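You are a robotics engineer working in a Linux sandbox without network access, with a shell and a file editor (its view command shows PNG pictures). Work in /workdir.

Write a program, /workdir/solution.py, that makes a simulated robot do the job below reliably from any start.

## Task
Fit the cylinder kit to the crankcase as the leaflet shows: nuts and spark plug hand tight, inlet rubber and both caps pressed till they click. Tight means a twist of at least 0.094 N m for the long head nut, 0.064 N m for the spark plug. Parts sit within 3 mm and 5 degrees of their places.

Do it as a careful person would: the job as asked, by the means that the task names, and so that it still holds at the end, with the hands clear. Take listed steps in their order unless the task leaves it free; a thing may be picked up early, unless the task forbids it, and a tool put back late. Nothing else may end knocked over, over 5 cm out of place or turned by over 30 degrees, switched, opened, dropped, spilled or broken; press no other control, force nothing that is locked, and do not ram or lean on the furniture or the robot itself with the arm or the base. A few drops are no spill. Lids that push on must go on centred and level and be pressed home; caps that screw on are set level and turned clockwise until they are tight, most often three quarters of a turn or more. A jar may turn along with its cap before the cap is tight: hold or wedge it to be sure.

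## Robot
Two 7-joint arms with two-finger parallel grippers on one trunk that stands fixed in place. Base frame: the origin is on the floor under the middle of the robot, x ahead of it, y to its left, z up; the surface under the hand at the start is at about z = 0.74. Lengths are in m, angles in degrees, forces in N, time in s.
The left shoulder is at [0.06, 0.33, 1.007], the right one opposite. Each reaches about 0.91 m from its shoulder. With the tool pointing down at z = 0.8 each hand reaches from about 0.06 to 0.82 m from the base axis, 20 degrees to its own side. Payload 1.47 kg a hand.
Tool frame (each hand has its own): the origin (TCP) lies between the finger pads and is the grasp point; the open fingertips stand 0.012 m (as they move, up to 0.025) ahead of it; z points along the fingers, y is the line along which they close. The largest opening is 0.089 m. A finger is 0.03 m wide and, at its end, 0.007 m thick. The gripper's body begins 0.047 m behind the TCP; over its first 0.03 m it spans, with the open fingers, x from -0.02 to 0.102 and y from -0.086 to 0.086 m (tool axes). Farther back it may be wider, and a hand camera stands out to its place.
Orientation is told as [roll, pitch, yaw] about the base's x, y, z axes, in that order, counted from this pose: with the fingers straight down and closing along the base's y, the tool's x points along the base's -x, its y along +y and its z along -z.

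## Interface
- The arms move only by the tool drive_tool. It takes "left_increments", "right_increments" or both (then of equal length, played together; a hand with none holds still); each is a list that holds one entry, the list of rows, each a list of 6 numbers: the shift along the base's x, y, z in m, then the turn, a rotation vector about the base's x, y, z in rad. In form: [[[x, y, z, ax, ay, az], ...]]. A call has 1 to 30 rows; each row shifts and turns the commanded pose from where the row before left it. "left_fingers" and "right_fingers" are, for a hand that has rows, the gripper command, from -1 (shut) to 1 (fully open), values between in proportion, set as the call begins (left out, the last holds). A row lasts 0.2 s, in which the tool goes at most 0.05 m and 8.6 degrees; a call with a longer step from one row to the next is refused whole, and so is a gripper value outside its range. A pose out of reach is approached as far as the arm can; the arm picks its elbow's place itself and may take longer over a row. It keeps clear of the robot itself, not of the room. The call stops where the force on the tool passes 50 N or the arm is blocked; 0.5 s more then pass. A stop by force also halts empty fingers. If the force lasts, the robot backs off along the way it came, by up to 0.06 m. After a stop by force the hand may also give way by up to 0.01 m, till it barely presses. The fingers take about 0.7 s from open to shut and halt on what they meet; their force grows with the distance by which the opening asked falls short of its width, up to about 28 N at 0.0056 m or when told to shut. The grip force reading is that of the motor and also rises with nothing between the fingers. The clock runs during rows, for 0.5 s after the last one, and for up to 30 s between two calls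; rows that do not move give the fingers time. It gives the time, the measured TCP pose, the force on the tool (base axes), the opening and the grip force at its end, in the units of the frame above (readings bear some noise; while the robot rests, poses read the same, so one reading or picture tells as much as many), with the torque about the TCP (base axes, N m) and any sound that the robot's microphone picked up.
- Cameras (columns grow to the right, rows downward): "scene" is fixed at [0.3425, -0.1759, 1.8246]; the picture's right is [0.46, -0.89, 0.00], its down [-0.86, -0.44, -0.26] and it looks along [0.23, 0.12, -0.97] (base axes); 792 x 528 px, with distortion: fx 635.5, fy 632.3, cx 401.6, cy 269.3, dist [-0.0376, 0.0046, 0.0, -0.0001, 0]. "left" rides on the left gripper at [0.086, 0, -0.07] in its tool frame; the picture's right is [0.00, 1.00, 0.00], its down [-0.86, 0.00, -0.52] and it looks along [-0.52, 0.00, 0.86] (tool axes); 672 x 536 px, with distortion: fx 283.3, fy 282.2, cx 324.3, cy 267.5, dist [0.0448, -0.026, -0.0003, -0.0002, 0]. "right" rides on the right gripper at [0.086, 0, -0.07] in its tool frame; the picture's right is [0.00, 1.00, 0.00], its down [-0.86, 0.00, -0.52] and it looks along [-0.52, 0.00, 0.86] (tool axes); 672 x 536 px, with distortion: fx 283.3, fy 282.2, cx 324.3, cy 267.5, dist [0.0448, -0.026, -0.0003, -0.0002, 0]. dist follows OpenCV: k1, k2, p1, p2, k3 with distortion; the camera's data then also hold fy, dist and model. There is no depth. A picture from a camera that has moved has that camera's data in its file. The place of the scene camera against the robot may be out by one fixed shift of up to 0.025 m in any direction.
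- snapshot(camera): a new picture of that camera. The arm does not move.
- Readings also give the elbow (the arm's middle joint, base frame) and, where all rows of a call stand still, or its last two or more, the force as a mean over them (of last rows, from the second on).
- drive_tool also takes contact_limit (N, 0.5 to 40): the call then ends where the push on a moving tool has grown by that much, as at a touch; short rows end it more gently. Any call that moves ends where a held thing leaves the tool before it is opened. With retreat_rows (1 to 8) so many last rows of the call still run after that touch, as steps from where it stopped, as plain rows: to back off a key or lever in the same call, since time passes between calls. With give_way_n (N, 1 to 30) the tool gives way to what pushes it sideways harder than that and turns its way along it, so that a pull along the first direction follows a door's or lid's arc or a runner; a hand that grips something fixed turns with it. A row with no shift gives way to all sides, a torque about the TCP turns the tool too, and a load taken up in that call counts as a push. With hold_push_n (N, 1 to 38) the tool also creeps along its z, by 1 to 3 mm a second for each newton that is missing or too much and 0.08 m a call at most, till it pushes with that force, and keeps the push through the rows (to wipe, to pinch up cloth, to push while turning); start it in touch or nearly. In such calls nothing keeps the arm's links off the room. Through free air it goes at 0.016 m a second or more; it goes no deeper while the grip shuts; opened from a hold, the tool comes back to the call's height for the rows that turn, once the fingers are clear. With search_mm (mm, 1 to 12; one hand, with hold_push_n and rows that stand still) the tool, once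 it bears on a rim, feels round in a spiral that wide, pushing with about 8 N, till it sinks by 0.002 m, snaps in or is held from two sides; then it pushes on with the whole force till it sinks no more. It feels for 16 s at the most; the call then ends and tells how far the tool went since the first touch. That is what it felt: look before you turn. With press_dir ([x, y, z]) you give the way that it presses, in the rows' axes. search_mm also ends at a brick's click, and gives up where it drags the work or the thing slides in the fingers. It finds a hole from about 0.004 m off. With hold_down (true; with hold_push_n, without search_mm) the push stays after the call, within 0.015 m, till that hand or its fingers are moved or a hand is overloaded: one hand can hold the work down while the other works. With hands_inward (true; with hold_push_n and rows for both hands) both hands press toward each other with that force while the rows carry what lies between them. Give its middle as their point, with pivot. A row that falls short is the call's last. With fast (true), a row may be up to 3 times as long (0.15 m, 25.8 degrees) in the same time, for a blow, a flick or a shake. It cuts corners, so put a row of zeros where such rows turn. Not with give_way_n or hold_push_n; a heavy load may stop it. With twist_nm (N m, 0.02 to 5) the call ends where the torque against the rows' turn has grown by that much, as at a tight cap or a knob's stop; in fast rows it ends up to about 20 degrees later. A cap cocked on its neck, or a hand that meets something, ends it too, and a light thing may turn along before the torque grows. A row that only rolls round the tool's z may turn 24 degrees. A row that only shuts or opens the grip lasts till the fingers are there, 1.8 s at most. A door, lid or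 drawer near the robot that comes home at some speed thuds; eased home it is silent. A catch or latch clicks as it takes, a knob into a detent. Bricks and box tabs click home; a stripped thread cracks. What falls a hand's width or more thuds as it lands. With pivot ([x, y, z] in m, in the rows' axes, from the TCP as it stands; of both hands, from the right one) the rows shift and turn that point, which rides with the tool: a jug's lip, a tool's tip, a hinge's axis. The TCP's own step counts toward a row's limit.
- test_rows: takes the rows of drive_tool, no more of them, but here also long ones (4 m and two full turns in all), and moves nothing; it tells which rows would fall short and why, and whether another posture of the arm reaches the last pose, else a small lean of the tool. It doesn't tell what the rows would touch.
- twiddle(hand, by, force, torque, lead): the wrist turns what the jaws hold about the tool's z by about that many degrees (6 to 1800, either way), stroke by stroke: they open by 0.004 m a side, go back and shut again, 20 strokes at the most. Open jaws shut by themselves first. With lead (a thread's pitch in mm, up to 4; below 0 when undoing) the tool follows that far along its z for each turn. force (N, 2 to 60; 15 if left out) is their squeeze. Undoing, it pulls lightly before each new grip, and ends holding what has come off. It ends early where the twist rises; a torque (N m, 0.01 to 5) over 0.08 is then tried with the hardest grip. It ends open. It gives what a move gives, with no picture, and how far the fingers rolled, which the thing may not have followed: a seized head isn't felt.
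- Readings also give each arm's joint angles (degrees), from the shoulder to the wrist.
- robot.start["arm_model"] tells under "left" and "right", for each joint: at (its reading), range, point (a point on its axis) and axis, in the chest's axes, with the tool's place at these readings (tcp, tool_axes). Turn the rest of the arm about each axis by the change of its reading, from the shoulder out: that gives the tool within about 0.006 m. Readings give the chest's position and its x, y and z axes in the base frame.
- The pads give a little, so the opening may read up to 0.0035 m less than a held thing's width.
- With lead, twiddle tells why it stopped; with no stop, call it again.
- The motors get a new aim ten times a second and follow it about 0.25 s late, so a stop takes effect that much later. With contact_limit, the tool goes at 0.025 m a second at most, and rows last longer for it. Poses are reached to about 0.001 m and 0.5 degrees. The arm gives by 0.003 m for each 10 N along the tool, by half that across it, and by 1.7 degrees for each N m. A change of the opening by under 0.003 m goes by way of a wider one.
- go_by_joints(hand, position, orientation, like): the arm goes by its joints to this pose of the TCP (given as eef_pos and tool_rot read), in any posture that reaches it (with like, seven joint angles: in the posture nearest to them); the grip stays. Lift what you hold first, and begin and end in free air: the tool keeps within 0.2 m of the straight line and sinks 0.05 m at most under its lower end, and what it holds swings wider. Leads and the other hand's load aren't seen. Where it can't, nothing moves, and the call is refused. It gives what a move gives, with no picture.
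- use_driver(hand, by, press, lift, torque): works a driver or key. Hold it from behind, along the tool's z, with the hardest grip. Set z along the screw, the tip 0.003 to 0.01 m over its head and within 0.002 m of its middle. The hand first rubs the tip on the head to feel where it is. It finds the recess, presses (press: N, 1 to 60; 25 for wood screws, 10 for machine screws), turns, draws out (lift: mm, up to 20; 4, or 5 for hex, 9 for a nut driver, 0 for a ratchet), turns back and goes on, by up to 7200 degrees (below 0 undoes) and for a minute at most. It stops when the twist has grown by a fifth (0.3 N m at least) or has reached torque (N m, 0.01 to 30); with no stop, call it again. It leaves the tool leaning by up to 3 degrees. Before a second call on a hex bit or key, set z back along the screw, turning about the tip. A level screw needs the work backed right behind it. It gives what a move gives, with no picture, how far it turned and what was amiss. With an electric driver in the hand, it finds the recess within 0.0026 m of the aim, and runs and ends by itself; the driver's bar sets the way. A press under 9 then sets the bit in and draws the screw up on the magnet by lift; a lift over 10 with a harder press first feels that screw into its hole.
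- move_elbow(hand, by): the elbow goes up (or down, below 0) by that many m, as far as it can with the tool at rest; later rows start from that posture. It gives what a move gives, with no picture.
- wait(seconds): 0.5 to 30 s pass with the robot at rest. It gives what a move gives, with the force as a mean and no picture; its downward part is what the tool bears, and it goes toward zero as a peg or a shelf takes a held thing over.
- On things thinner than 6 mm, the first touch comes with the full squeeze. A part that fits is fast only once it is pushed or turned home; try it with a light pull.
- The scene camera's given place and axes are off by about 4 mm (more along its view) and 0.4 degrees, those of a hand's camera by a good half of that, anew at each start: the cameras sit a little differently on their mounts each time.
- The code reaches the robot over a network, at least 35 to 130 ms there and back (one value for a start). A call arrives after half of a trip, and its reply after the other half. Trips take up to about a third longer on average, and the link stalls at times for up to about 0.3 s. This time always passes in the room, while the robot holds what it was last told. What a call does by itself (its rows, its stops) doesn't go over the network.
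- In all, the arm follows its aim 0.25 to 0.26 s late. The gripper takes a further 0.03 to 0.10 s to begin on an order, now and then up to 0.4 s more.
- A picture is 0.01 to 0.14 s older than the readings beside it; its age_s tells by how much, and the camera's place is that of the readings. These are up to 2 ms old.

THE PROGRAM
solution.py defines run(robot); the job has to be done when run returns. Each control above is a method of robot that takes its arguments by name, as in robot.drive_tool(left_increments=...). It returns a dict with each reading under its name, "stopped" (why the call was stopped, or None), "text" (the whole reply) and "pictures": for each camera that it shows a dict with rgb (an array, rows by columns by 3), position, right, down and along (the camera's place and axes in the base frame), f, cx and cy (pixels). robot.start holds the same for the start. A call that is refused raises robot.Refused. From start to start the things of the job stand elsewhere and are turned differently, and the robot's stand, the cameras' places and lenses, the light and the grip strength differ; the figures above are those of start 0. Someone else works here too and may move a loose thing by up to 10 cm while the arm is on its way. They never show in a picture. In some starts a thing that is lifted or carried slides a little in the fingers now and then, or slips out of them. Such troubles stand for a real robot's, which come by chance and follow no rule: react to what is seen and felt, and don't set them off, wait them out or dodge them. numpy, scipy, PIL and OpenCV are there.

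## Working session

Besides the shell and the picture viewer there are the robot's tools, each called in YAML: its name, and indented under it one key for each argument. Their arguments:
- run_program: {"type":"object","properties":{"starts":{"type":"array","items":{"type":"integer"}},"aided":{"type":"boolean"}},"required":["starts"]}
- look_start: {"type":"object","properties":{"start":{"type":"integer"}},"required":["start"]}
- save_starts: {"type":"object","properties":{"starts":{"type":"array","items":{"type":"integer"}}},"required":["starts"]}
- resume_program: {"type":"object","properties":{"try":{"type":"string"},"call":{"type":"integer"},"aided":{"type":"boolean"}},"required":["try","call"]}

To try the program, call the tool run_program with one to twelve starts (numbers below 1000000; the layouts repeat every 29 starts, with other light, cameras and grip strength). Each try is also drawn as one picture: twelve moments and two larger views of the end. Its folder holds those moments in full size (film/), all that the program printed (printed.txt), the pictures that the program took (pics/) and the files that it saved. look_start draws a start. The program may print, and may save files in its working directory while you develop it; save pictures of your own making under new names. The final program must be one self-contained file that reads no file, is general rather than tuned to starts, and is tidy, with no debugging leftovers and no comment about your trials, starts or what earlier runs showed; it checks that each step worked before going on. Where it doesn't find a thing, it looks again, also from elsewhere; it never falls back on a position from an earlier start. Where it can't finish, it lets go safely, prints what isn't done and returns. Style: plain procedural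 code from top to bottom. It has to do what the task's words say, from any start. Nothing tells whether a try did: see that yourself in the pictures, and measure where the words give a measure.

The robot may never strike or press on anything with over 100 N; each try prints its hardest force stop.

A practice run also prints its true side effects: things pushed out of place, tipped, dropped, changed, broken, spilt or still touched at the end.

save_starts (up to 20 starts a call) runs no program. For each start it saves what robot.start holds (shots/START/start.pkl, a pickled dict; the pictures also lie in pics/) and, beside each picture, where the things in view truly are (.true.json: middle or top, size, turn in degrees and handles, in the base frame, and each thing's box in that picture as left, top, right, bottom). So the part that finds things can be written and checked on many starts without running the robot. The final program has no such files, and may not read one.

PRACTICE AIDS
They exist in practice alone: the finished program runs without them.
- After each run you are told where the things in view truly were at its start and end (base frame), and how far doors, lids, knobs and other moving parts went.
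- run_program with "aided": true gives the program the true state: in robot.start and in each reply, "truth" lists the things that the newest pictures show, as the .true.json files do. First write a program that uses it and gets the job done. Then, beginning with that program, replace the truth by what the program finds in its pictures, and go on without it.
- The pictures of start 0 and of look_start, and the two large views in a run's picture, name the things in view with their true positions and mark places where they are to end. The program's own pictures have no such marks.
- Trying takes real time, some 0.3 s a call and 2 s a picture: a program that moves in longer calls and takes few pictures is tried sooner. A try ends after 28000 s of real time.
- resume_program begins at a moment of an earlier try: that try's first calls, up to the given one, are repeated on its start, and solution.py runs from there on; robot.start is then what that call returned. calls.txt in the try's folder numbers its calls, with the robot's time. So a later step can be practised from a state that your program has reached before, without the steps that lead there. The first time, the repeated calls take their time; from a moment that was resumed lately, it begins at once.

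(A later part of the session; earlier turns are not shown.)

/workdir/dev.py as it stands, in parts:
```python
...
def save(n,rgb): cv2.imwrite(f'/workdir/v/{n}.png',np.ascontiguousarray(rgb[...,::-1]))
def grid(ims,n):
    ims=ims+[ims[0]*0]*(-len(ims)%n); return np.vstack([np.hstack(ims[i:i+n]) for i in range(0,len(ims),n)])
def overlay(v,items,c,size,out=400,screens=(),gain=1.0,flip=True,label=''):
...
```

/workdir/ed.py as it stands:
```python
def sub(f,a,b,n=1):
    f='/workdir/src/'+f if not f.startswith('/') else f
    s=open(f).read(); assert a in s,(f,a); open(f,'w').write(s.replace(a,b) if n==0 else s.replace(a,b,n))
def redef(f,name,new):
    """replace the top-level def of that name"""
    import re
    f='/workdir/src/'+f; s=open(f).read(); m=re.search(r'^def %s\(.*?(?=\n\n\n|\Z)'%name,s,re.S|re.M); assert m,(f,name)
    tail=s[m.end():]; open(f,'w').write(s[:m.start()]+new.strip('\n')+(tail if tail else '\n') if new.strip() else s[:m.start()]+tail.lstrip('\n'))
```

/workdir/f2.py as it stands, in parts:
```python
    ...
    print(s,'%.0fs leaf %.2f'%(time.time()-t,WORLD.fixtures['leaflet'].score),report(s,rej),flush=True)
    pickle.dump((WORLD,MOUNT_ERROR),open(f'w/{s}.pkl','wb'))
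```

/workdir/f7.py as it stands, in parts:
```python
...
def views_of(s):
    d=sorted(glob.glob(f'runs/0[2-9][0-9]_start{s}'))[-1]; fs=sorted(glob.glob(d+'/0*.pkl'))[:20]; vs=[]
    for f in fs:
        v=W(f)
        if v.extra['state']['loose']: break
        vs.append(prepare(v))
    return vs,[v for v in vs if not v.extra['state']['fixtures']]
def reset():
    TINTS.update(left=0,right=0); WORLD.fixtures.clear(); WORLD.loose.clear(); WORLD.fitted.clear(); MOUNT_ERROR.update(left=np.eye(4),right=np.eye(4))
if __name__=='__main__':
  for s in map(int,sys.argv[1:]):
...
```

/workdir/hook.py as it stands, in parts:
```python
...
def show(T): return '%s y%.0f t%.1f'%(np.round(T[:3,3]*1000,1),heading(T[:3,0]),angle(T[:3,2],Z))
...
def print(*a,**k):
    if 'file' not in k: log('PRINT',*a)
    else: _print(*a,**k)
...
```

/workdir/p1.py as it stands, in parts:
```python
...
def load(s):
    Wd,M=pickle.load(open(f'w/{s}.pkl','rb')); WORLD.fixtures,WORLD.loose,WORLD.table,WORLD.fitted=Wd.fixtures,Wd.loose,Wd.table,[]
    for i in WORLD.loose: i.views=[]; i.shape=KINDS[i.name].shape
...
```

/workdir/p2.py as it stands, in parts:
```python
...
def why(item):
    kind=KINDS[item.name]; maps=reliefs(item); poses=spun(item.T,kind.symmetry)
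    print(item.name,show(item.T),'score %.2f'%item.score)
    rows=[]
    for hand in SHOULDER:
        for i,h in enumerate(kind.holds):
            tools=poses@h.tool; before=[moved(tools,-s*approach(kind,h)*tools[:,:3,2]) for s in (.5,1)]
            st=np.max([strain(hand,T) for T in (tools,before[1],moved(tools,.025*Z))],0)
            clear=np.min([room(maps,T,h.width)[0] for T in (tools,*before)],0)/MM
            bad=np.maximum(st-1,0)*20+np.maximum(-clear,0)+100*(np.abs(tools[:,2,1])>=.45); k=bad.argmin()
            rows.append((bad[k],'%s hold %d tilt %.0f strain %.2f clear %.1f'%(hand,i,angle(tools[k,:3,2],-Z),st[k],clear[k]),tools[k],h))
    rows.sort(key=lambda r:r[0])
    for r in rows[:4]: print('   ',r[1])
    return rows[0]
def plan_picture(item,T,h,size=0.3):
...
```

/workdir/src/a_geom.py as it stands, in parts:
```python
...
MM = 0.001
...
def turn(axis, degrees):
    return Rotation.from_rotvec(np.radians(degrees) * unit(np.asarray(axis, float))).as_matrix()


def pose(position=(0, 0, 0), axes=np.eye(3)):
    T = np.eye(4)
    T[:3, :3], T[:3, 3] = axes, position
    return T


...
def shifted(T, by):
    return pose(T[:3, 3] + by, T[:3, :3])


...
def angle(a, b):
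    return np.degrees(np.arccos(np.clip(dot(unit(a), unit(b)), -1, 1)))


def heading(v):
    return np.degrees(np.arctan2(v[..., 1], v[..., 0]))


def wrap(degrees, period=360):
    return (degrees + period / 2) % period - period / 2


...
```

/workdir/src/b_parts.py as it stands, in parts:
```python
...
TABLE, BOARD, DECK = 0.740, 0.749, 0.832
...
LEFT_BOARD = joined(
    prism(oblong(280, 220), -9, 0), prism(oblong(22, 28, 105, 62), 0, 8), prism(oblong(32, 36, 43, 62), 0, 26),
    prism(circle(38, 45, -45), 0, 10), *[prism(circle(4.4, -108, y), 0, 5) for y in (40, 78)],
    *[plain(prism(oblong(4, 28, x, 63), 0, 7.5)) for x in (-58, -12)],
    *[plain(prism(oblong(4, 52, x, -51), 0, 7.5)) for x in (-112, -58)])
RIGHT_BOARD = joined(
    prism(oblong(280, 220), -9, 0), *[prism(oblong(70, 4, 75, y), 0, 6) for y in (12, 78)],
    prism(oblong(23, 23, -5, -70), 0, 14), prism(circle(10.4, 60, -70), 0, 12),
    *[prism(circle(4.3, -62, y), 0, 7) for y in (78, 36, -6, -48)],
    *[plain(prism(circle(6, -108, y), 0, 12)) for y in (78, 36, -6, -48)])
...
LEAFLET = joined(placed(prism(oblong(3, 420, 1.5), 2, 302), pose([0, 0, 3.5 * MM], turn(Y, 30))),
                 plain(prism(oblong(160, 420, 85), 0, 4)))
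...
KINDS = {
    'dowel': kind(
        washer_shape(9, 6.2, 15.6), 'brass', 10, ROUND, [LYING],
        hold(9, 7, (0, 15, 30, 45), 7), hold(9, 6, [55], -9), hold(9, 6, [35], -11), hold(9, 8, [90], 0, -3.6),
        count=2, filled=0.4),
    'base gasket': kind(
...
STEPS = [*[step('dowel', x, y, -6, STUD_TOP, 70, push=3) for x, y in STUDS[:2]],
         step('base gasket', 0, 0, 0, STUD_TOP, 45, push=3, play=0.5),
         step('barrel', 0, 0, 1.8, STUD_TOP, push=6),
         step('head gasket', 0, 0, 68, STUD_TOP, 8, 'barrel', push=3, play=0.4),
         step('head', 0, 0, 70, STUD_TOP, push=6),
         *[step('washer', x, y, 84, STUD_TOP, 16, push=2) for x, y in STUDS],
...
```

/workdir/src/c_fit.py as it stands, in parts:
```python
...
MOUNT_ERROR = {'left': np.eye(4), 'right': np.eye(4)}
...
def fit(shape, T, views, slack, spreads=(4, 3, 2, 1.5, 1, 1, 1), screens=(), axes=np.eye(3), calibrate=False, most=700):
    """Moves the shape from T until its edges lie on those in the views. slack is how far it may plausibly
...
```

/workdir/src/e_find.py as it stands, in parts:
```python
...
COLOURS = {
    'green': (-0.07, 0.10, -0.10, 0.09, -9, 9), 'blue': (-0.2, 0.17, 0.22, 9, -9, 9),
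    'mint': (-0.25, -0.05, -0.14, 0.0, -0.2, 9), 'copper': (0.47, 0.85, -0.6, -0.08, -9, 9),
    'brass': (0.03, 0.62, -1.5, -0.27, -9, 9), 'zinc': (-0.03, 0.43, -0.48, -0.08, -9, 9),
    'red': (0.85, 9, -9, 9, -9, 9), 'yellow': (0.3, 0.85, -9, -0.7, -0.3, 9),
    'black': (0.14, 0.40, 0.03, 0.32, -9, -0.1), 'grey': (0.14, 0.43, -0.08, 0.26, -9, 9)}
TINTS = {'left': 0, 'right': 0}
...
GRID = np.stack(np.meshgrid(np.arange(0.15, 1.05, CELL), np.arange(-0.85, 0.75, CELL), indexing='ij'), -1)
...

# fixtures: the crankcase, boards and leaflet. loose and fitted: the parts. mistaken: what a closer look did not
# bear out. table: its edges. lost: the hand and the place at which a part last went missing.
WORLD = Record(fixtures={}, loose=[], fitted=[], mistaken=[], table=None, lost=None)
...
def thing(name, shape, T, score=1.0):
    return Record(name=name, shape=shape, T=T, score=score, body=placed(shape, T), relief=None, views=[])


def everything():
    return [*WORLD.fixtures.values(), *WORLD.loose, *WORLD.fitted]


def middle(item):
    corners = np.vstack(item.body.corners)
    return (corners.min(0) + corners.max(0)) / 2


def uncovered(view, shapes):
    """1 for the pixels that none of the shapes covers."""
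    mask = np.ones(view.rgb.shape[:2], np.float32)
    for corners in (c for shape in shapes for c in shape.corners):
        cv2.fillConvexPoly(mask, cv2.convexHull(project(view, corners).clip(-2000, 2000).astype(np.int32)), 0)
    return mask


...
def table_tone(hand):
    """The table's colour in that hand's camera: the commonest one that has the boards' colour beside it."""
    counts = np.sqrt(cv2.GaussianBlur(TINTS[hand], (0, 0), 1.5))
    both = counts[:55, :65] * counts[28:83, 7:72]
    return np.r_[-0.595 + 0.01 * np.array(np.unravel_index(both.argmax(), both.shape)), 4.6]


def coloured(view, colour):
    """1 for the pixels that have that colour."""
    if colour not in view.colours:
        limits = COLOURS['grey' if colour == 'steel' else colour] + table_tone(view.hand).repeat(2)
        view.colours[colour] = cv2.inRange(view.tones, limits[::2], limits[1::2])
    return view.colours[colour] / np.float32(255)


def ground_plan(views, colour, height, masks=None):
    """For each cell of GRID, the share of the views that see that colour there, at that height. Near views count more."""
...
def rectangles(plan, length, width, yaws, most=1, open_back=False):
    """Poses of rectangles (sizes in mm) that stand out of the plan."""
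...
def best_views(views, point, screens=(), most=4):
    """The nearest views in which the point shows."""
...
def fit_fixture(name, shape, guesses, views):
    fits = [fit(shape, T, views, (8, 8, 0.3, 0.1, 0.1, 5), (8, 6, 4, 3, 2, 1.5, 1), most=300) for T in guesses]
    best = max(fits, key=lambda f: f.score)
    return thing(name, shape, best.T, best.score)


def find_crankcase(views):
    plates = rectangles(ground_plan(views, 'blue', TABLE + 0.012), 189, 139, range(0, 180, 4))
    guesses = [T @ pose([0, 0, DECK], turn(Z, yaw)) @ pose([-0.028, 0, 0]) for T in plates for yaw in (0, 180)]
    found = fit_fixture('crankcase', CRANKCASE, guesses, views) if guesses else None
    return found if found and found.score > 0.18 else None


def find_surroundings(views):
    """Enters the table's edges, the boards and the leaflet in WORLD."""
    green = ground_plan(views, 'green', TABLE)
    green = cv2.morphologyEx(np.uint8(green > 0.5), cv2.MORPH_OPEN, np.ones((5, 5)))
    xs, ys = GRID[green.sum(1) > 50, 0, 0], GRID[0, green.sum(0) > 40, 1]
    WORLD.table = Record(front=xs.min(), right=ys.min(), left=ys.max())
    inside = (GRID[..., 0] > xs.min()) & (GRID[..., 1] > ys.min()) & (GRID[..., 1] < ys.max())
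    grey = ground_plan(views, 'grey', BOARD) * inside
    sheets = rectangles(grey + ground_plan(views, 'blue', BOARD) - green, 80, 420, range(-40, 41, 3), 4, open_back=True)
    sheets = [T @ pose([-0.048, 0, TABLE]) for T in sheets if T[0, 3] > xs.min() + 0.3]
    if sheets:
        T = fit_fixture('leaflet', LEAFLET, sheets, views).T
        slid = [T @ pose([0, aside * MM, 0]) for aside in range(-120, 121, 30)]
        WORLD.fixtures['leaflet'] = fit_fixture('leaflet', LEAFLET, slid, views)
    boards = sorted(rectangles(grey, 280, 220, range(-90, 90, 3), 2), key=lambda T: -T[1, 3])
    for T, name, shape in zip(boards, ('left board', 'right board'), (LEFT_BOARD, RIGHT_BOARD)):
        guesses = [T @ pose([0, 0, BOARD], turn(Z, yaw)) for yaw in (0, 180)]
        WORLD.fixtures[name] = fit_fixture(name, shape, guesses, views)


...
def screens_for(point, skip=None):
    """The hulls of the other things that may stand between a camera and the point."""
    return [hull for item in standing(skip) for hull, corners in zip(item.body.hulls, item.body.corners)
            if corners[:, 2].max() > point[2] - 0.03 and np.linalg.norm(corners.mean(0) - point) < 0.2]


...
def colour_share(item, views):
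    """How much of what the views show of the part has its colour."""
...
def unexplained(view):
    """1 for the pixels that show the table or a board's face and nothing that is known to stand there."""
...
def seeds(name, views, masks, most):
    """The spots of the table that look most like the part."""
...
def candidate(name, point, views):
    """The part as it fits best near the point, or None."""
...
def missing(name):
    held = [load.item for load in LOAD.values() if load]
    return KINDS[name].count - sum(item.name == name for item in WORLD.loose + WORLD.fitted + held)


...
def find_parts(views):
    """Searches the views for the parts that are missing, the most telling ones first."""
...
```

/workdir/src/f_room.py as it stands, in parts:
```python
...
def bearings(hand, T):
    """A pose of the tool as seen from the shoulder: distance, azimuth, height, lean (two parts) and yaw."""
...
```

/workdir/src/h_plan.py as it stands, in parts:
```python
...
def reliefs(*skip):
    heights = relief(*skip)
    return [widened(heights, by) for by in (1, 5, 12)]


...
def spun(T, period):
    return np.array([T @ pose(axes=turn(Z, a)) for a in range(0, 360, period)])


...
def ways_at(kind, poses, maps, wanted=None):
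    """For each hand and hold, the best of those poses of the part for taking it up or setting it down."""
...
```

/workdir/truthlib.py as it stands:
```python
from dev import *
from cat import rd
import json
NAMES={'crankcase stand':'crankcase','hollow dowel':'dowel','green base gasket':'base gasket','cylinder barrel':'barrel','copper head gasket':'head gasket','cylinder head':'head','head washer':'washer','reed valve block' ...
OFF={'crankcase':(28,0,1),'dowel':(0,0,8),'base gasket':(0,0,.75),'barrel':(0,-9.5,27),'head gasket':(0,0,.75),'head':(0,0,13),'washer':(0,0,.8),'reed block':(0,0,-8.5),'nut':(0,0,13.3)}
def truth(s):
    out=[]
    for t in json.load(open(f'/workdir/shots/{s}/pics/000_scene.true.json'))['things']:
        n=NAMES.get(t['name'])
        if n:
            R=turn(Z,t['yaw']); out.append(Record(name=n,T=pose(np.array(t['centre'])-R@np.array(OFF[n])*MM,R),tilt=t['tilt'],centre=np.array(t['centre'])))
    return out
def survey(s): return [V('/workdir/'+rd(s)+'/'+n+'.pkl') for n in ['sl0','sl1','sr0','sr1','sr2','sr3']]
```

View /workdir/v/a.png

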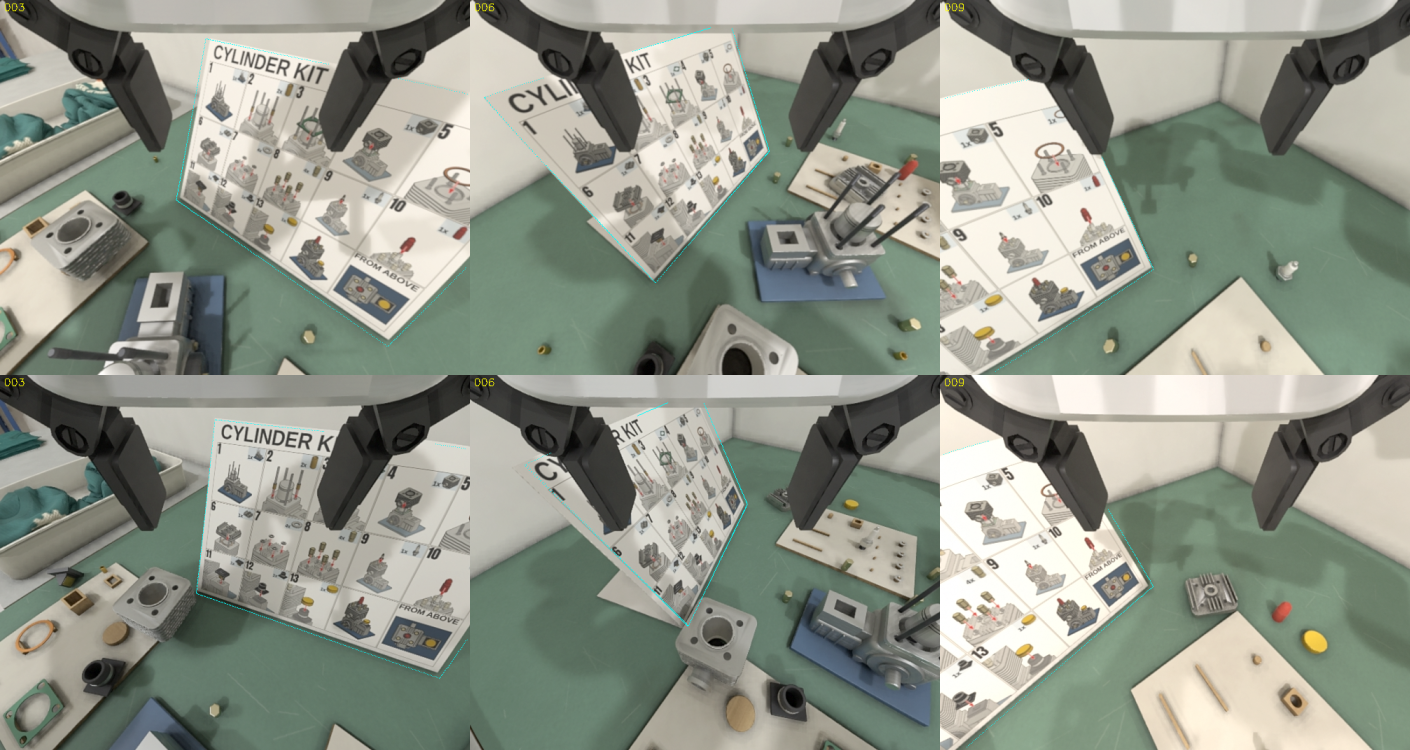

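```bash
cd /workdir && export OMP_NUM_THREADS=1 OPENBLAS_NUM_THREADS=1 && python3 - <<'EOF'
from ed import *
sub('e_find.py','''    sheets = rectangles(grey + ground_plan(views, 'blue', BOARD) - green, 80, 420, range(-40, 41, 3), 4, open_back=True)
    sheets = [T @ pose([-0.048, 0, TABLE]) for T in sheets if T[0, 3] > xs.min() + 0.3]
    if sheets:
        T = fit_fixture('leaflet', LEAFLET, sheets, views).T
        slid = [T @ pose([0, aside * MM, 0]) for aside in range(-120, 121, 30)]
        WORLD.fixtures['leaflet'] = fit_fixture('leaflet', LEAFLET, slid, views)
    boards = sorted(rectangles(grey, 280, 220, range(-90, 90, 3), 2), key=lambda T: -T[1, 3])
    for T, name, shape in zip(boards, ('left board', 'right board'), (LEFT_BOARD, RIGHT_BOARD)):
        guesses = [T @ pose([0, 0, BOARD], turn(Z, yaw)) for yaw in (0, 180)]
        WORLD.fixtures[name] = fit_fixture(name, shape, guesses, views)
''','''    back = GRID[..., 0] > xs.min() + 0.35
    printed = (grey + ground_plan(views, 'blue', BOARD) - green) * back
    for T in rectangles(printed, 80, 420, range(-45, 46, 3), open_back=True):
        WORLD.fixtures['leaflet'] = fit_fixture('leaflet', LEAFLET, [T @ pose([-0.041, 0, TABLE])], views)
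    boards = sorted(rectangles(grey * (GRID[..., 0] < xs.min() + 0.42), 280, 220, range(-45, 46, 3), 2), key=lambda T: -T[1, 3])
    for T, name, shape in zip(boards, ('left board', 'right board'), (LEFT_BOARD, RIGHT_BOARD)):
        WORLD.fixtures[name] = fit_fixture(name, shape, [shifted(T, BOARD * Z)], views)
''')
sub('e_find.py',"best = max(fits, key=lambda f: f.score)","best = max(fits, key=lambda f: f.evidence)")
EOF
cat > f8.py <<'EOF'
# whole perception offline on saved surveys -> w/N.pkl
from f7 import *
import f2
def setup(s):
    reset(); vs,ov=views_of(s)
    WORLD.fixtures['crankcase']=c=find_crankcase(ov); find_surroundings(ov)
    for h in ('right','left'):
        t=WORLD.fixtures['crankcase']
        if bearings(h,t.T)[0]>0.66: t=WORLD.fixtures[h+' board']
        fit(t.shape,t.T,[v for v in vs if v.hand==h],(5,5,1,.2,.2,3),(8,6,4,3,2,1.5,1,1,1),calibrate=True)
    for k,t in WORLD.fixtures.items(): WORLD.fixtures[k]=fit_fixture(k,t.shape,[t.T],vs)
    return vs,c
from truthlib import truth
def report(s):
    tr=truth(s%29); out=[]
    for name in KINDS:
        its=[c for c in WORLD.loose if c.name==name]; o=[]
        for c in its:
            ts=[x for x in tr if x.name==name]; f=''
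            if ts:
                x=min(ts,key=lambda x:np.linalg.norm(middle(c)-x.centre)); d=np.linalg.norm(middle(c)-x.centre)*1000
                dy=wrap(heading(c.T[:3,0])-heading(x.T[:3,0]),KINDS[name].symmetry); dt=angle(c.T[:3,2],Z)-x.tilt
                if d>(13 if x.tilt>30 or name=='barrel' else 5) and len(ts)==KINDS[name].count: f+=' D%.0f'%d
                if abs(dt)>5 and d<20: f+=' T%.0f'%dt
                if abs(dy)>5 and KINDS[name].symmetry>60 and x.tilt<30: f+=' Y%.0f'%dy
            o.append('%.0f%s'%(c.score*100,f))
        if missing(name) or any(' ' in x for x in o) or min(c.score for c in its)<0.4: out.append(name.split()[-1][:4]+':'+','.join(o)+(' MISSING' if missing(name) else ''))
    return ' '.join(out)
if __name__=='__main__':
  for s in map(int,sys.argv[1:]):
    vs,c=setup(s); t=time.time(); find_parts(vs); T=WORLD.table
    print(s,'%.0fs c0 %.2f'%(time.time()-t,c.score),*['%.2f'%v.score for v in WORLD.fixtures.values()],'tab %.2f %.2f %.2f |'%(T.front,T.left,T.left-T.right),report(s),flush=True)
    for i in everything(): i.relief=None
    pickle.dump((WORLD,MOUNT_ERROR),open(f'w/{s}.pkl','wb'))
EOF
sed -i 's/^import f2$//' f8.py; python3 f8.py 87 88 89 90 91 92 > o1.txt 2>&1 & python3 f8.py 93 94 95 96 97 98 > o2.txt 2>&1; wait; cat o1.txt o2.txt
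```

```text
87 23s c0 0.43 0.71 0.83 0.57 0.68 tab 0.35 0.45 1.19 | nut:51,43,42,40
88 21s c0 0.32 0.73 0.89 0.54 0.68 tab 0.40 0.45 1.19 | 
89 20s c0 0.32 0.69 0.85 0.55 0.60 tab 0.35 0.55 1.20 | dowe:45,37 T5 nut:55,50,48,40
90 21s c0 0.53 0.72 0.77 0.55 0.61 tab 0.40 0.45 1.19 | nut:46,40,37,25 plug:28
91 22s c0 0.44 0.70 0.80 0.50 0.57 tab 0.40 0.50 1.19 | 
92 21s c0 0.25 0.66 0.85 0.50 0.66 tab 0.40 0.55 1.20 | nut:53,50,46,40
93 24s c0 0.31 0.68 0.82 0.67 0.69 tab 0.25 0.50 1.20 | nut:50,43,35,26 plug:36
94 22s c0 0.41 0.64 0.79 0.59 0.58 tab 0.35 0.55 1.19 | 
95 19s c0 0.34 0.75 0.80 0.47 0.65 tab 0.25 0.45 1.19 | nut:46,44,44,40 bloc: MISSING
96 21s c0 0.38 0.71 0.78 0.49 0.62 tab 0.25 0.60 1.19 | nut:46,44,44,27
97 22s c0 0.42 0.72 0.36 0.59 0.66 tab 0.30 0.55 1.19 | plug:36
98 22s c0 0.29 0.72 0.79 0.56 0.63 tab 0.35 0.45 1.19 | nut:50,41,40,37
```

```bash
cd /workdir && export OMP_NUM_THREADS=1 OPENBLAS_NUM_THREADS=1 && cat > f9.py <<'EOF'
# python3 f9.py start name x y : why is this part not found
from f8 import *
s=int(sys.argv[1]); name=sys.argv[2]; p=np.array([float(sys.argv[3]),float(sys.argv[4]),0.76])
vs,c=setup(s); Wd,M=pickle.load(open(f'w/{s}.pkl','rb')); WORLD.loose=[i for i in Wd.loose if np.linalg.norm(middle(i)-p)>0.03 and i.name!=name]
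masks=[unexplained(v) for v in vs]
for q in seeds(name,vs,masks,5): 
    c=candidate(name,q,vs); print(q,c and ('%.2f'%c.score,show(c.T)))
c=candidate(name,p,vs); near=best_views(vs,p,screens_for(p)); print('at truth',c.score,show(c.T),'colour',colour_share(c,near))
ims=[overlay(v,[(c.shape,c.T)],p,0.1,300,gain=1.5) for v in near]
for v in near:
    m=masks[[k for k,w in enumerate(vs) if w is v][0]]; w=Record(**vars(v)); w.rgb=np.dstack([coloured(v,KINDS[name].colour)*255,m*120,v.rgb[...,2]*0]); ims.append(overlay(w,[],p,0.1,300))
save('a',grid(ims,len(near)))
EOF
python3 f9.py 95 "reed block" .293 .271
```

```text
[ 0.24  -0.061  0.765] ('0.00', 'pos [232.  -55.9 751.8] yaw 88.9 tilt 58.0')
[0.24  0.065 0.765] ('0.12', 'pos [246.1  59.8 765.6] yaw 89.9 tilt 6.2')
[ 0.24  -0.025  0.765] ('0.00', 'pos [232.  -34.2 751.7] yaw 89.8 tilt 57.6')
[0.24  0.029 0.765] ('0.00', 'pos [238.   35.5 772.2] yaw -0.0 tilt 56.5')
[0.291 0.275 0.765] ('0.24', 'pos [292.5 270.6 764.1] yaw 109.8 tilt 0.4')
at truth 0.23928708809799187 pos [292.5 270.6 764.1] yaw 109.8 tilt 0.4 colour 0.29221404
```

View /workdir/v/a.png

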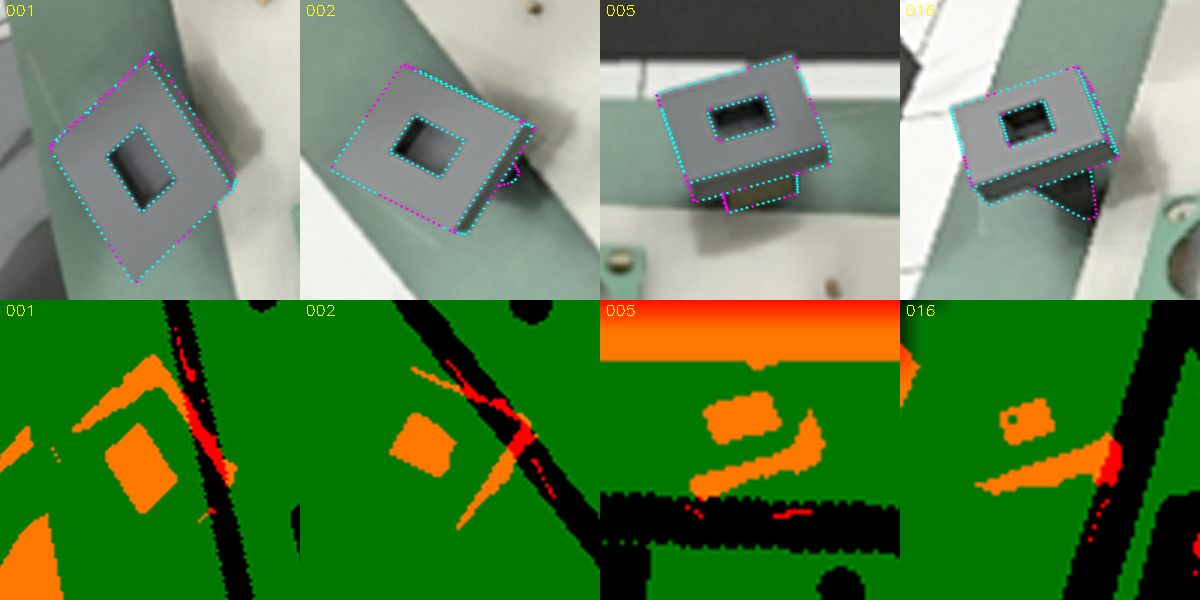

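```bash
cd /workdir && export OMP_NUM_THREADS=1 OPENBLAS_NUM_THREADS=1 && cat > c3.py <<'EOF'
from f7 import *
D={}
for s in range(87,99):
    reset(); vs,ov=views_of(s); Wd,M=pickle.load(open(f'w/{s}.pkl','rb')); MOUNT_ERROR.update(M); WORLD.fixtures,WORLD.loose,WORLD.table=Wd.fixtures,Wd.loose,Wd.table
    lv=[np.median(v.tones[...,2][(coloured(v,'green')*v.free)>0]) for v in vs]; print(s,np.round(np.percentile(lv[:6]+lv[16:],[0,50,100]),2),np.round(np.percentile(lv[6:16],[0,50,100]),2),end=' | ')
    for it in WORLD.loose:
        for v in best_views(vs,middle(it),screens_for(middle(it),it)):
            m=cv2.erode((1-uncovered(v,[it.body]))*v.free,np.ones((3,3)))>0; t=table_tone(v.hand); t[2]=lv[[k for k,w in enumerate(vs) if w is v][0]]
            D.setdefault(it.name,[]).append((s,v.tones[m]-t,coloured(v,KINDS[it.name].colour)[m].mean()))
print()
for n,L in D.items():
    a=np.vstack([x[1] for x in L]); sh=[np.mean([x[2] for x in L if x[0]==s]) for s in sorted({x[0] for x in L})]
    print('%-12s'%n,*[np.percentile(a[:,k],[5,25,50,75,95]).round(2) for k in range(3)],'share',np.percentile(sh,[0,25,50]).round(2),KINDS[n].filled)
EOF
python3 c3.py
```

```text
87 [4.62 4.67 4.76] [4.5  4.59 4.73] | 88 [4.64 4.79 4.86] [4.48 4.55 4.66] | 89 [4.3  4.48 4.54] [4.58 4.64 4.8 ] | 90 [4.23 4.46 4.59] [4.48 4.53 4.63] | 91 [4.42 4.54 4.69] [4.39 4.53 4.63] | 92 [4.43 4.48 4.55] [4.54 4.62 4.74] | 93 [4.67 4.75 4.86] [4.44 4.54 4.65] | 94 [4.48 4.55 4.7 ] [4.57 4.62 4.75] | 95 [4.58 4.64 4.76] [4.66 4.75 4.85] | 96 [4.66 4.69 4.75] [4.64 4.76 4.86] | 97 [4.41 4.54 4.62] [4.7  4.78 4.87] | 98 [4.55 4.63 4.71] [4.47 4.57 4.66] | 
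inlet cap    [0.39 0.42 0.43 0.45 0.47] [-1.12 -1.04 -0.91 -0.75 -0.54] [-0.43  0.17  0.44  0.53  0.59] share [0.58 0.67 0.8 ] 0.7
plug cap     [0.75 1.09 1.18 1.22 1.26] [-0.11 -0.07 -0.04 -0.02  0.02] [-1.35 -0.99 -0.77 -0.57 -0.36] share [0.82 0.87 0.9 ] 0.7
inlet rubber [0.14 0.22 0.25 0.27 0.3 ] [0.03 0.08 0.12 0.15 0.18] [-2.6  -1.5  -1.14 -0.86 -0.39] share [0.8  0.88 0.91] 0.7
reed block   [0.2  0.24 0.25 0.26 0.28] [0.04 0.13 0.15 0.17 0.19] [-1.58 -0.79 -0.51 -0.36 -0.09] share [0.59 0.7  0.9 ] 0.7
barrel       [0.22 0.25 0.25 0.26 0.28] [0.03 0.08 0.09 0.11 0.14] [-0.78 -0.35  0.16  0.31  0.52] share [0.95 0.99 1.  ] 0.7
head         [0.2  0.24 0.25 0.26 0.27] [0.04 0.08 0.11 0.13 0.15] [-0.81 -0.42 -0.11  0.16  0.48] share [0.88 0.97 0.98] 0.7
head gasket  [0.28 0.29 0.31 0.54 0.67] [-0.4  -0.22  0.03  0.06  0.08] [-0.3  -0.04  0.19  0.4   0.62] share [0.22 0.31 0.33] 0.25
washer       [0.24 0.26 0.27 0.31 0.41] [-0.1   0.07  0.1   0.13  0.16] [-0.13  0.22  0.4   0.61  0.87] share [0.91 0.92 0.95] 0.7
base gasket  [-0.13 -0.07  0.18  0.27  0.28] [-0.09 -0.06 -0.01  0.06  0.08] [-0.58 -0.11  0.08  0.26  0.49] share [0.21 0.24 0.27] 0.2
dowel        [0.07 0.19 0.34 0.44 0.54] [-1.08 -0.7  -0.52 -0.35 -0.15] [-1.   -0.69 -0.45 -0.21  0.08] share [0.73 0.77 0.83] 0.4
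nut          [0.01 0.06 0.22 0.3  0.32] [-0.32 -0.26 -0.17 -0.12  0.  ] [-0.8  -0.43 -0.14  0.34  0.79] share [0.72 0.8  0.83] 0.7
spark plug   [0.03 0.22 0.25 0.26 0.28] [0.   0.07 0.09 0.11 0.13] [-0.5  -0.    0.24  0.44  0.67] share [0.79 0.84 0.89] 0.7
```

```bash
cd /workdir && export OMP_NUM_THREADS=1 OPENBLAS_NUM_THREADS=1 && python3 - <<'EOF'
from ed import *
sub('e_find.py',"return np.r_[-0.595 + 0.01 * np.array(np.unravel_index(both.argmax(), both.shape)), 4.6]","return -0.595 + 0.01 * np.array(np.unravel_index(both.argmax(), both.shape))")
sub('e_find.py',"""        limits = COLOURS['grey' if colour == 'steel' else colour] + table_tone(view.hand).repeat(2)
""","""        table = [] if colour == 'green' else view.tones[..., 2][coloured(view, 'green') * view.free > 0]
        tone = np.r_[table_tone(view.hand), np.median(table) if len(table) > 5000 else 4.6]
        limits = COLOURS['grey' if colour == 'steel' else colour] + tone.repeat(2)
""")
sub('e_find.py',"'yellow': (0.3, 0.85, -9, -0.7, -0.3, 9)","'yellow': (0.3, 0.85, -9, -0.6, -0.4, 9)")
sub('e_find.py',"'black': (0.14, 0.40, 0.03, 0.32, -9, -0.1)","'black': (0.14, 0.40, 0.03, 0.32, -9, 0.0)")
sub('e_find.py',"'mint': (-0.25, -0.05, -0.14, 0.0, -0.2, 9)","'mint': (-0.25, -0.05, -0.14, 0.0, -0.3, 9)")
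sub('e_find.py',"(8, 6, 4, 3, 2, 1.5, 1), most=300)","(8, 8, 6, 4, 3, 2, 1.5, 1, 1), most=300)")
EOF
python3 f8.py 87 88 89 90 91 92 41 45 47 > o1.txt 2>&1 & python3 f8.py 93 94 95 96 97 98 50 52 55 > o2.txt 2>&1; wait; cat o1.txt o2.txt; python3 p1.py 87 88 89 90 91 92 41 45 47 > o1.txt 2>&1 & python3 p1.py 93 94 95 96 97 98 50 52 55 > o2.txt 2>&1; wait; cat o1.txt o2.txt | sed -E 's/ (dow|gas|bar|hea|was|nut|plu|cap|blo|rub):[LR][0-3]\.[0-9](\/[0-9,]+)?(\^[0-9]+)?( |$)/ /g; s/ (dow|gas|bar|hea|was|nut|plu|cap|blo|rub):[LR][0-3]\.[0-9](\/[0-9,]+)?(\^[0-9]+)?( |$)/ /g'
```

```text
87 20s c0 0.44 0.72 0.83 0.57 0.68 tab 0.35 0.45 1.19 | nut:51,43,42,40
88 21s c0 0.32 0.73 0.89 0.54 0.68 tab 0.40 0.45 1.19 | 
89 21s c0 0.32 0.69 0.85 0.55 0.60 tab 0.35 0.55 1.20 | dowe:45,37 T5
90 24s c0 0.53 0.72 0.77 0.55 0.61 tab 0.40 0.45 1.19 | nut:46,40,37,25 plug:28
91 24s c0 0.44 0.70 0.80 0.51 0.57 tab 0.40 0.50 1.19 | 
92 22s c0 0.26 0.66 0.85 0.51 0.66 tab 0.40 0.55 1.20 | nut:53,50,46,40
41 20s c0 0.48 0.73 0.87 0.51 0.63 tab 0.40 0.45 1.19 | dowe:60,35 nut:49,46,27,27 T-12
Traceback (most recent call last):
  File "/workdir/f8.py", line 31, in <module>
    vs,c=setup(s); t=time.time(); find_parts(vs); T=WORLD.table
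         ~~~~~^^^
  File "/workdir/f8.py", line 5, in setup
    reset(); vs,ov=views_of(s)
                   ~~~~~~~~^^^
  File "/workdir/f7.py", line 7, in views_of
    if v.extra['state']['loose']: break
       ~~~~~~~^^^^^^^^^
KeyError: 'state'
93 22s c0 0.32 0.68 0.82 0.67 0.69 tab 0.25 0.50 1.20 | nut:50,43,35,26 plug:37
94 23s c0 0.42 0.64 0.79 0.60 0.58 tab 0.35 0.55 1.19 | 
95 19s c0 0.34 0.75 0.81 0.47 0.65 tab 0.25 0.45 1.19 | nut:46,44,44,40
96 23s c0 0.37 0.71 0.78 0.49 0.63 tab 0.25 0.60 1.19 | nut:46,44,44,27
97 23s c0 0.42 0.72 0.36 0.60 0.67 tab 0.30 0.55 1.19 | plug:36
98 21s c0 0.34 0.72 0.79 0.56 0.62 tab 0.35 0.45 1.19 | nut:50,41,40,37
Traceback (most recent call last):
  File "/workdir/f8.py", line 31, in <module>
    vs,c=setup(s); t=time.time(); find_parts(vs); T=WORLD.table
         ~~~~~^^^
  File "/workdir/f8.py", line 5, in setup
    reset(); vs,ov=views_of(s)
                   ~~~~~~~~^^^
  File "/workdir/f7.py", line 7, in views_of
    if v.extra['state']['loose']: break
       ~~~~~~~^^^^^^^^^
KeyError: 'state'
87 12s bar:L1.1 was:R2.8/30,30^8 nut:L0.5 cap:R0.5 blo:L23.9/30,25>L22.6>L22.5> 
88 14s bar:L1.1 was:R2.8/30,30^8 nut:R0.5 nut:R3.3/15,15>L0.5 plu:R3.4/15,15>R0.5 cap:R3.2/31,30
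89 14s dow:L6.7/26,30^37 hea:R1.5/9,0 was:R3.0/30,30^8 nut:L0.8 cap:R4.1/1,90 
90 15s bar:L1.2 was:R2.8/30,30^8 nut:R0.6 nut:L3.3/15,15>L0.5 plu:FAIL blo:L24.1/29,37>L23.6/22,22>L23.6/22,22> 
91 17s dow:FAIL hea:R1.8/19,30 was:R2.8/30,30^8 nut:R3.5/17,15>L0.5 plu:R3.7/15,15>L0.5 blo:L23.8/29,25>L23.7/25,25>L23.7/25,25> 
92 20s bar:L1.1 was:L2.8/30,30^8 nut:L0.6 nut:R2.6>L0.5 nut:L6.3/33,35>L0.5 plu:R2.6>L0.5 blo:L23.1>L22.5>L22.5> 
41 12s bar:L1.1 was:R2.8/30,30^8 nut:R0.6 nut:R6.6/23,55>R0.5 nut:R7.8/35,55>R0.5 plu:R3.3/15,15>L0.5 cap:R1.8/14,15
45 9s dow:FAIL hea:R1.3 was:R2.8/30,30^8 nut:L6.6/52,35>R0.5 rub:L2.1/21,15 
47 6s bar:L1.1 was:R2.8/30,30^8 nut:R0.6 nut:FAIL rub:L1.4/14,15 
93 8s bar:FAIL was:R2.8/30,30^8 nut:R0.6 cap:R0.5 
94 20s bar:L1.1 was:L2.8/30,30^8 nut:L0.5 nut:R2.5>L0.5 blo:L23.9/44,10>L22.5>L22.5> rub:L4.6/11,35>R1.5/15,15 
95 8s bar:L1.1 was:R2.8/30,30^8 nut:R0.6 cap:R0.5 
96 8s bar:L1.1 was:L2.8/30,30^8 nut:L0.6 cap:R0.6 
97 8s bar:L1.7 was:R2.8/30,30^8 nut:R0.6 cap:R0.5 blo:FAIL 
98 7s bar:L1.1 was:R2.8/30,30^8 nut:R0.5 cap:FAIL 
50 12s bar:L1.1 was:L2.8/30,30^8 nut:R0.5 nut:L3.3/16,15>R0.5 plu:FAIL cap:L2.8/16,15
52 18s gas:FAIL was:L2.8/30,30^8 nut:L0.5 nut:R3.3/15,15>L0.5 nut:L3.9/15,15>L0.5 plu:R2.5>L0.5 cap:FAIL
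55 8s dow:L4.5/30,30^39 hea:R1.4/11,0 was:R2.8/30,30^8 nut:R0.6 blo:FAIL 
```

```bash
cd /workdir && export OMP_NUM_THREADS=1 OPENBLAS_NUM_THREADS=1
cat > p3.py <<'EOF'
# python3 p3.py start name ... : why no plan (w/N.pkl, earlier steps' parts fitted)
from p2 import *
import p2
def load(s,name):
    Wd,M=pickle.load(open(f'w/{s}.pkl','rb')); WORLD.fixtures,WORLD.loose,WORLD.table,WORLD.fitted=Wd.fixtures,Wd.loose,Wd.table,[]
    for i in WORLD.loose: i.views=[]; i.shape=KINDS[i.name].shape
    for st in STEPS:
        if st.name==name: return st
        WORLD.loose=[i for i in WORLD.loose if i.name!=st.name]; WORLD.fitted.append(thing(st.name,KINDS[st.name].shape,WORLD.fixtures['crankcase'].T@st.seat))
if __name__=='__main__':
    ims=[]
    for s,name in zip(sys.argv[1::2],sys.argv[2::2]):
        st=load(s,name)
        for it in WORLD.loose:
            if it.name==name and not ways_at(KINDS[name],spun(it.T,KINDS[name].symmetry),reliefs(it)):
                print(s,end=' '); r=why(it); im=plan_picture(it,r[2],r[3],0.24); im=cv2.resize(im,(360,360),interpolation=cv2.INTER_AREA); cv2.putText(im,s+' '+name,(5,15),0,.5,(255,255,0),1); ims.append(im)
    save('a',grid(ims,4))
EOF
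sed -i 's/for r in rows\[:4\]/for r in rows[:2]/' p2.py
python3 p3.py 90 "spark plug" 91 dowel 93 barrel 97 "reed block" 98 "plug cap" 98 "inlet cap" 45 dowel 47 nut 50 "spark plug" 52 "base gasket" 52 "inlet cap" 55 "reed block"
```

```text
90 spark plug pos [ 584.1 -128.8  755.6] yaw 172.6 tilt 82.9 score 0.28
    right hold 18 tilt 12 strain 0.00 clear -82.3
    right hold 19 tilt 12 strain 0.00 clear -82.3
91 dowel pos [455.6 305.  739.1] yaw 0.8 tilt 1.5 score 0.47
    left hold 3 tilt 15 strain 1.03 clear -1.4
    left hold 4 tilt 31 strain 0.99 clear -2.2
93 barrel pos [520.3 472.9 784.3] yaw 57.9 tilt 89.4 score 0.55
    left hold 10 tilt 34 strain 0.59 clear -70.3
    left hold 21 tilt 34 strain 0.00 clear -70.3
97 reed block pos [561.4 508.5 760.9] yaw 46.3 tilt 67.4 score 0.48
    left hold 6 tilt 22 strain 1.22 clear -34.4
    left hold 7 tilt 22 strain 0.00 clear -48.7
98 plug cap pos [ 693.9 -255.9  746.7] yaw -5.9 tilt 76.7 score 0.52
    right hold 10 tilt 13 strain 0.00 clear 0.1
    right hold 9 tilt 21 strain 0.71 clear -4.8
45 dowel pos [645.  151.3 744.5] yaw -95.2 tilt 89.3 score 0.35
    left hold 12 tilt 17 strain 0.93 clear -12.2
    left hold 13 tilt 17 strain 0.00 clear -12.2
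47 nut pos [ 362.4 -351.8  744.8] yaw -92.5 tilt 85.5 score 0.34
    right hold 12 tilt 15 strain 0.00 clear -4.8
    right hold 13 tilt 15 strain 1.11 clear -4.8
50 spark plug pos [711.9 420.  753.9] yaw 7.1 tilt 94.9 score 0.43
    left hold 18 tilt 7 strain 0.00 clear -8.1
    left hold 19 tilt 7 strain 0.00 clear -8.1
52 base gasket pos [498.9 356.8 757.8] yaw -1.8 tilt 2.0 score 0.53
    left hold 7 tilt 2 strain 0.00 clear -2.6
    left hold 3 tilt 31 strain 1.14 clear 0.2
52 inlet cap pos [765.9 155.7 740.5] yaw -2.5 tilt 2.7 score 0.72
    left hold 1 tilt 14 strain 2.18 clear 2.3
    left hold 2 tilt 14 strain 2.18 clear 2.3
55 reed block pos [343.2 419.7 761.4] yaw 60.3 tilt 67.2 score 0.52
    left hold 6 tilt 22 strain 1.11 clear -40.2
    left hold 7 tilt 22 strain 0.00 clear -47.9
```

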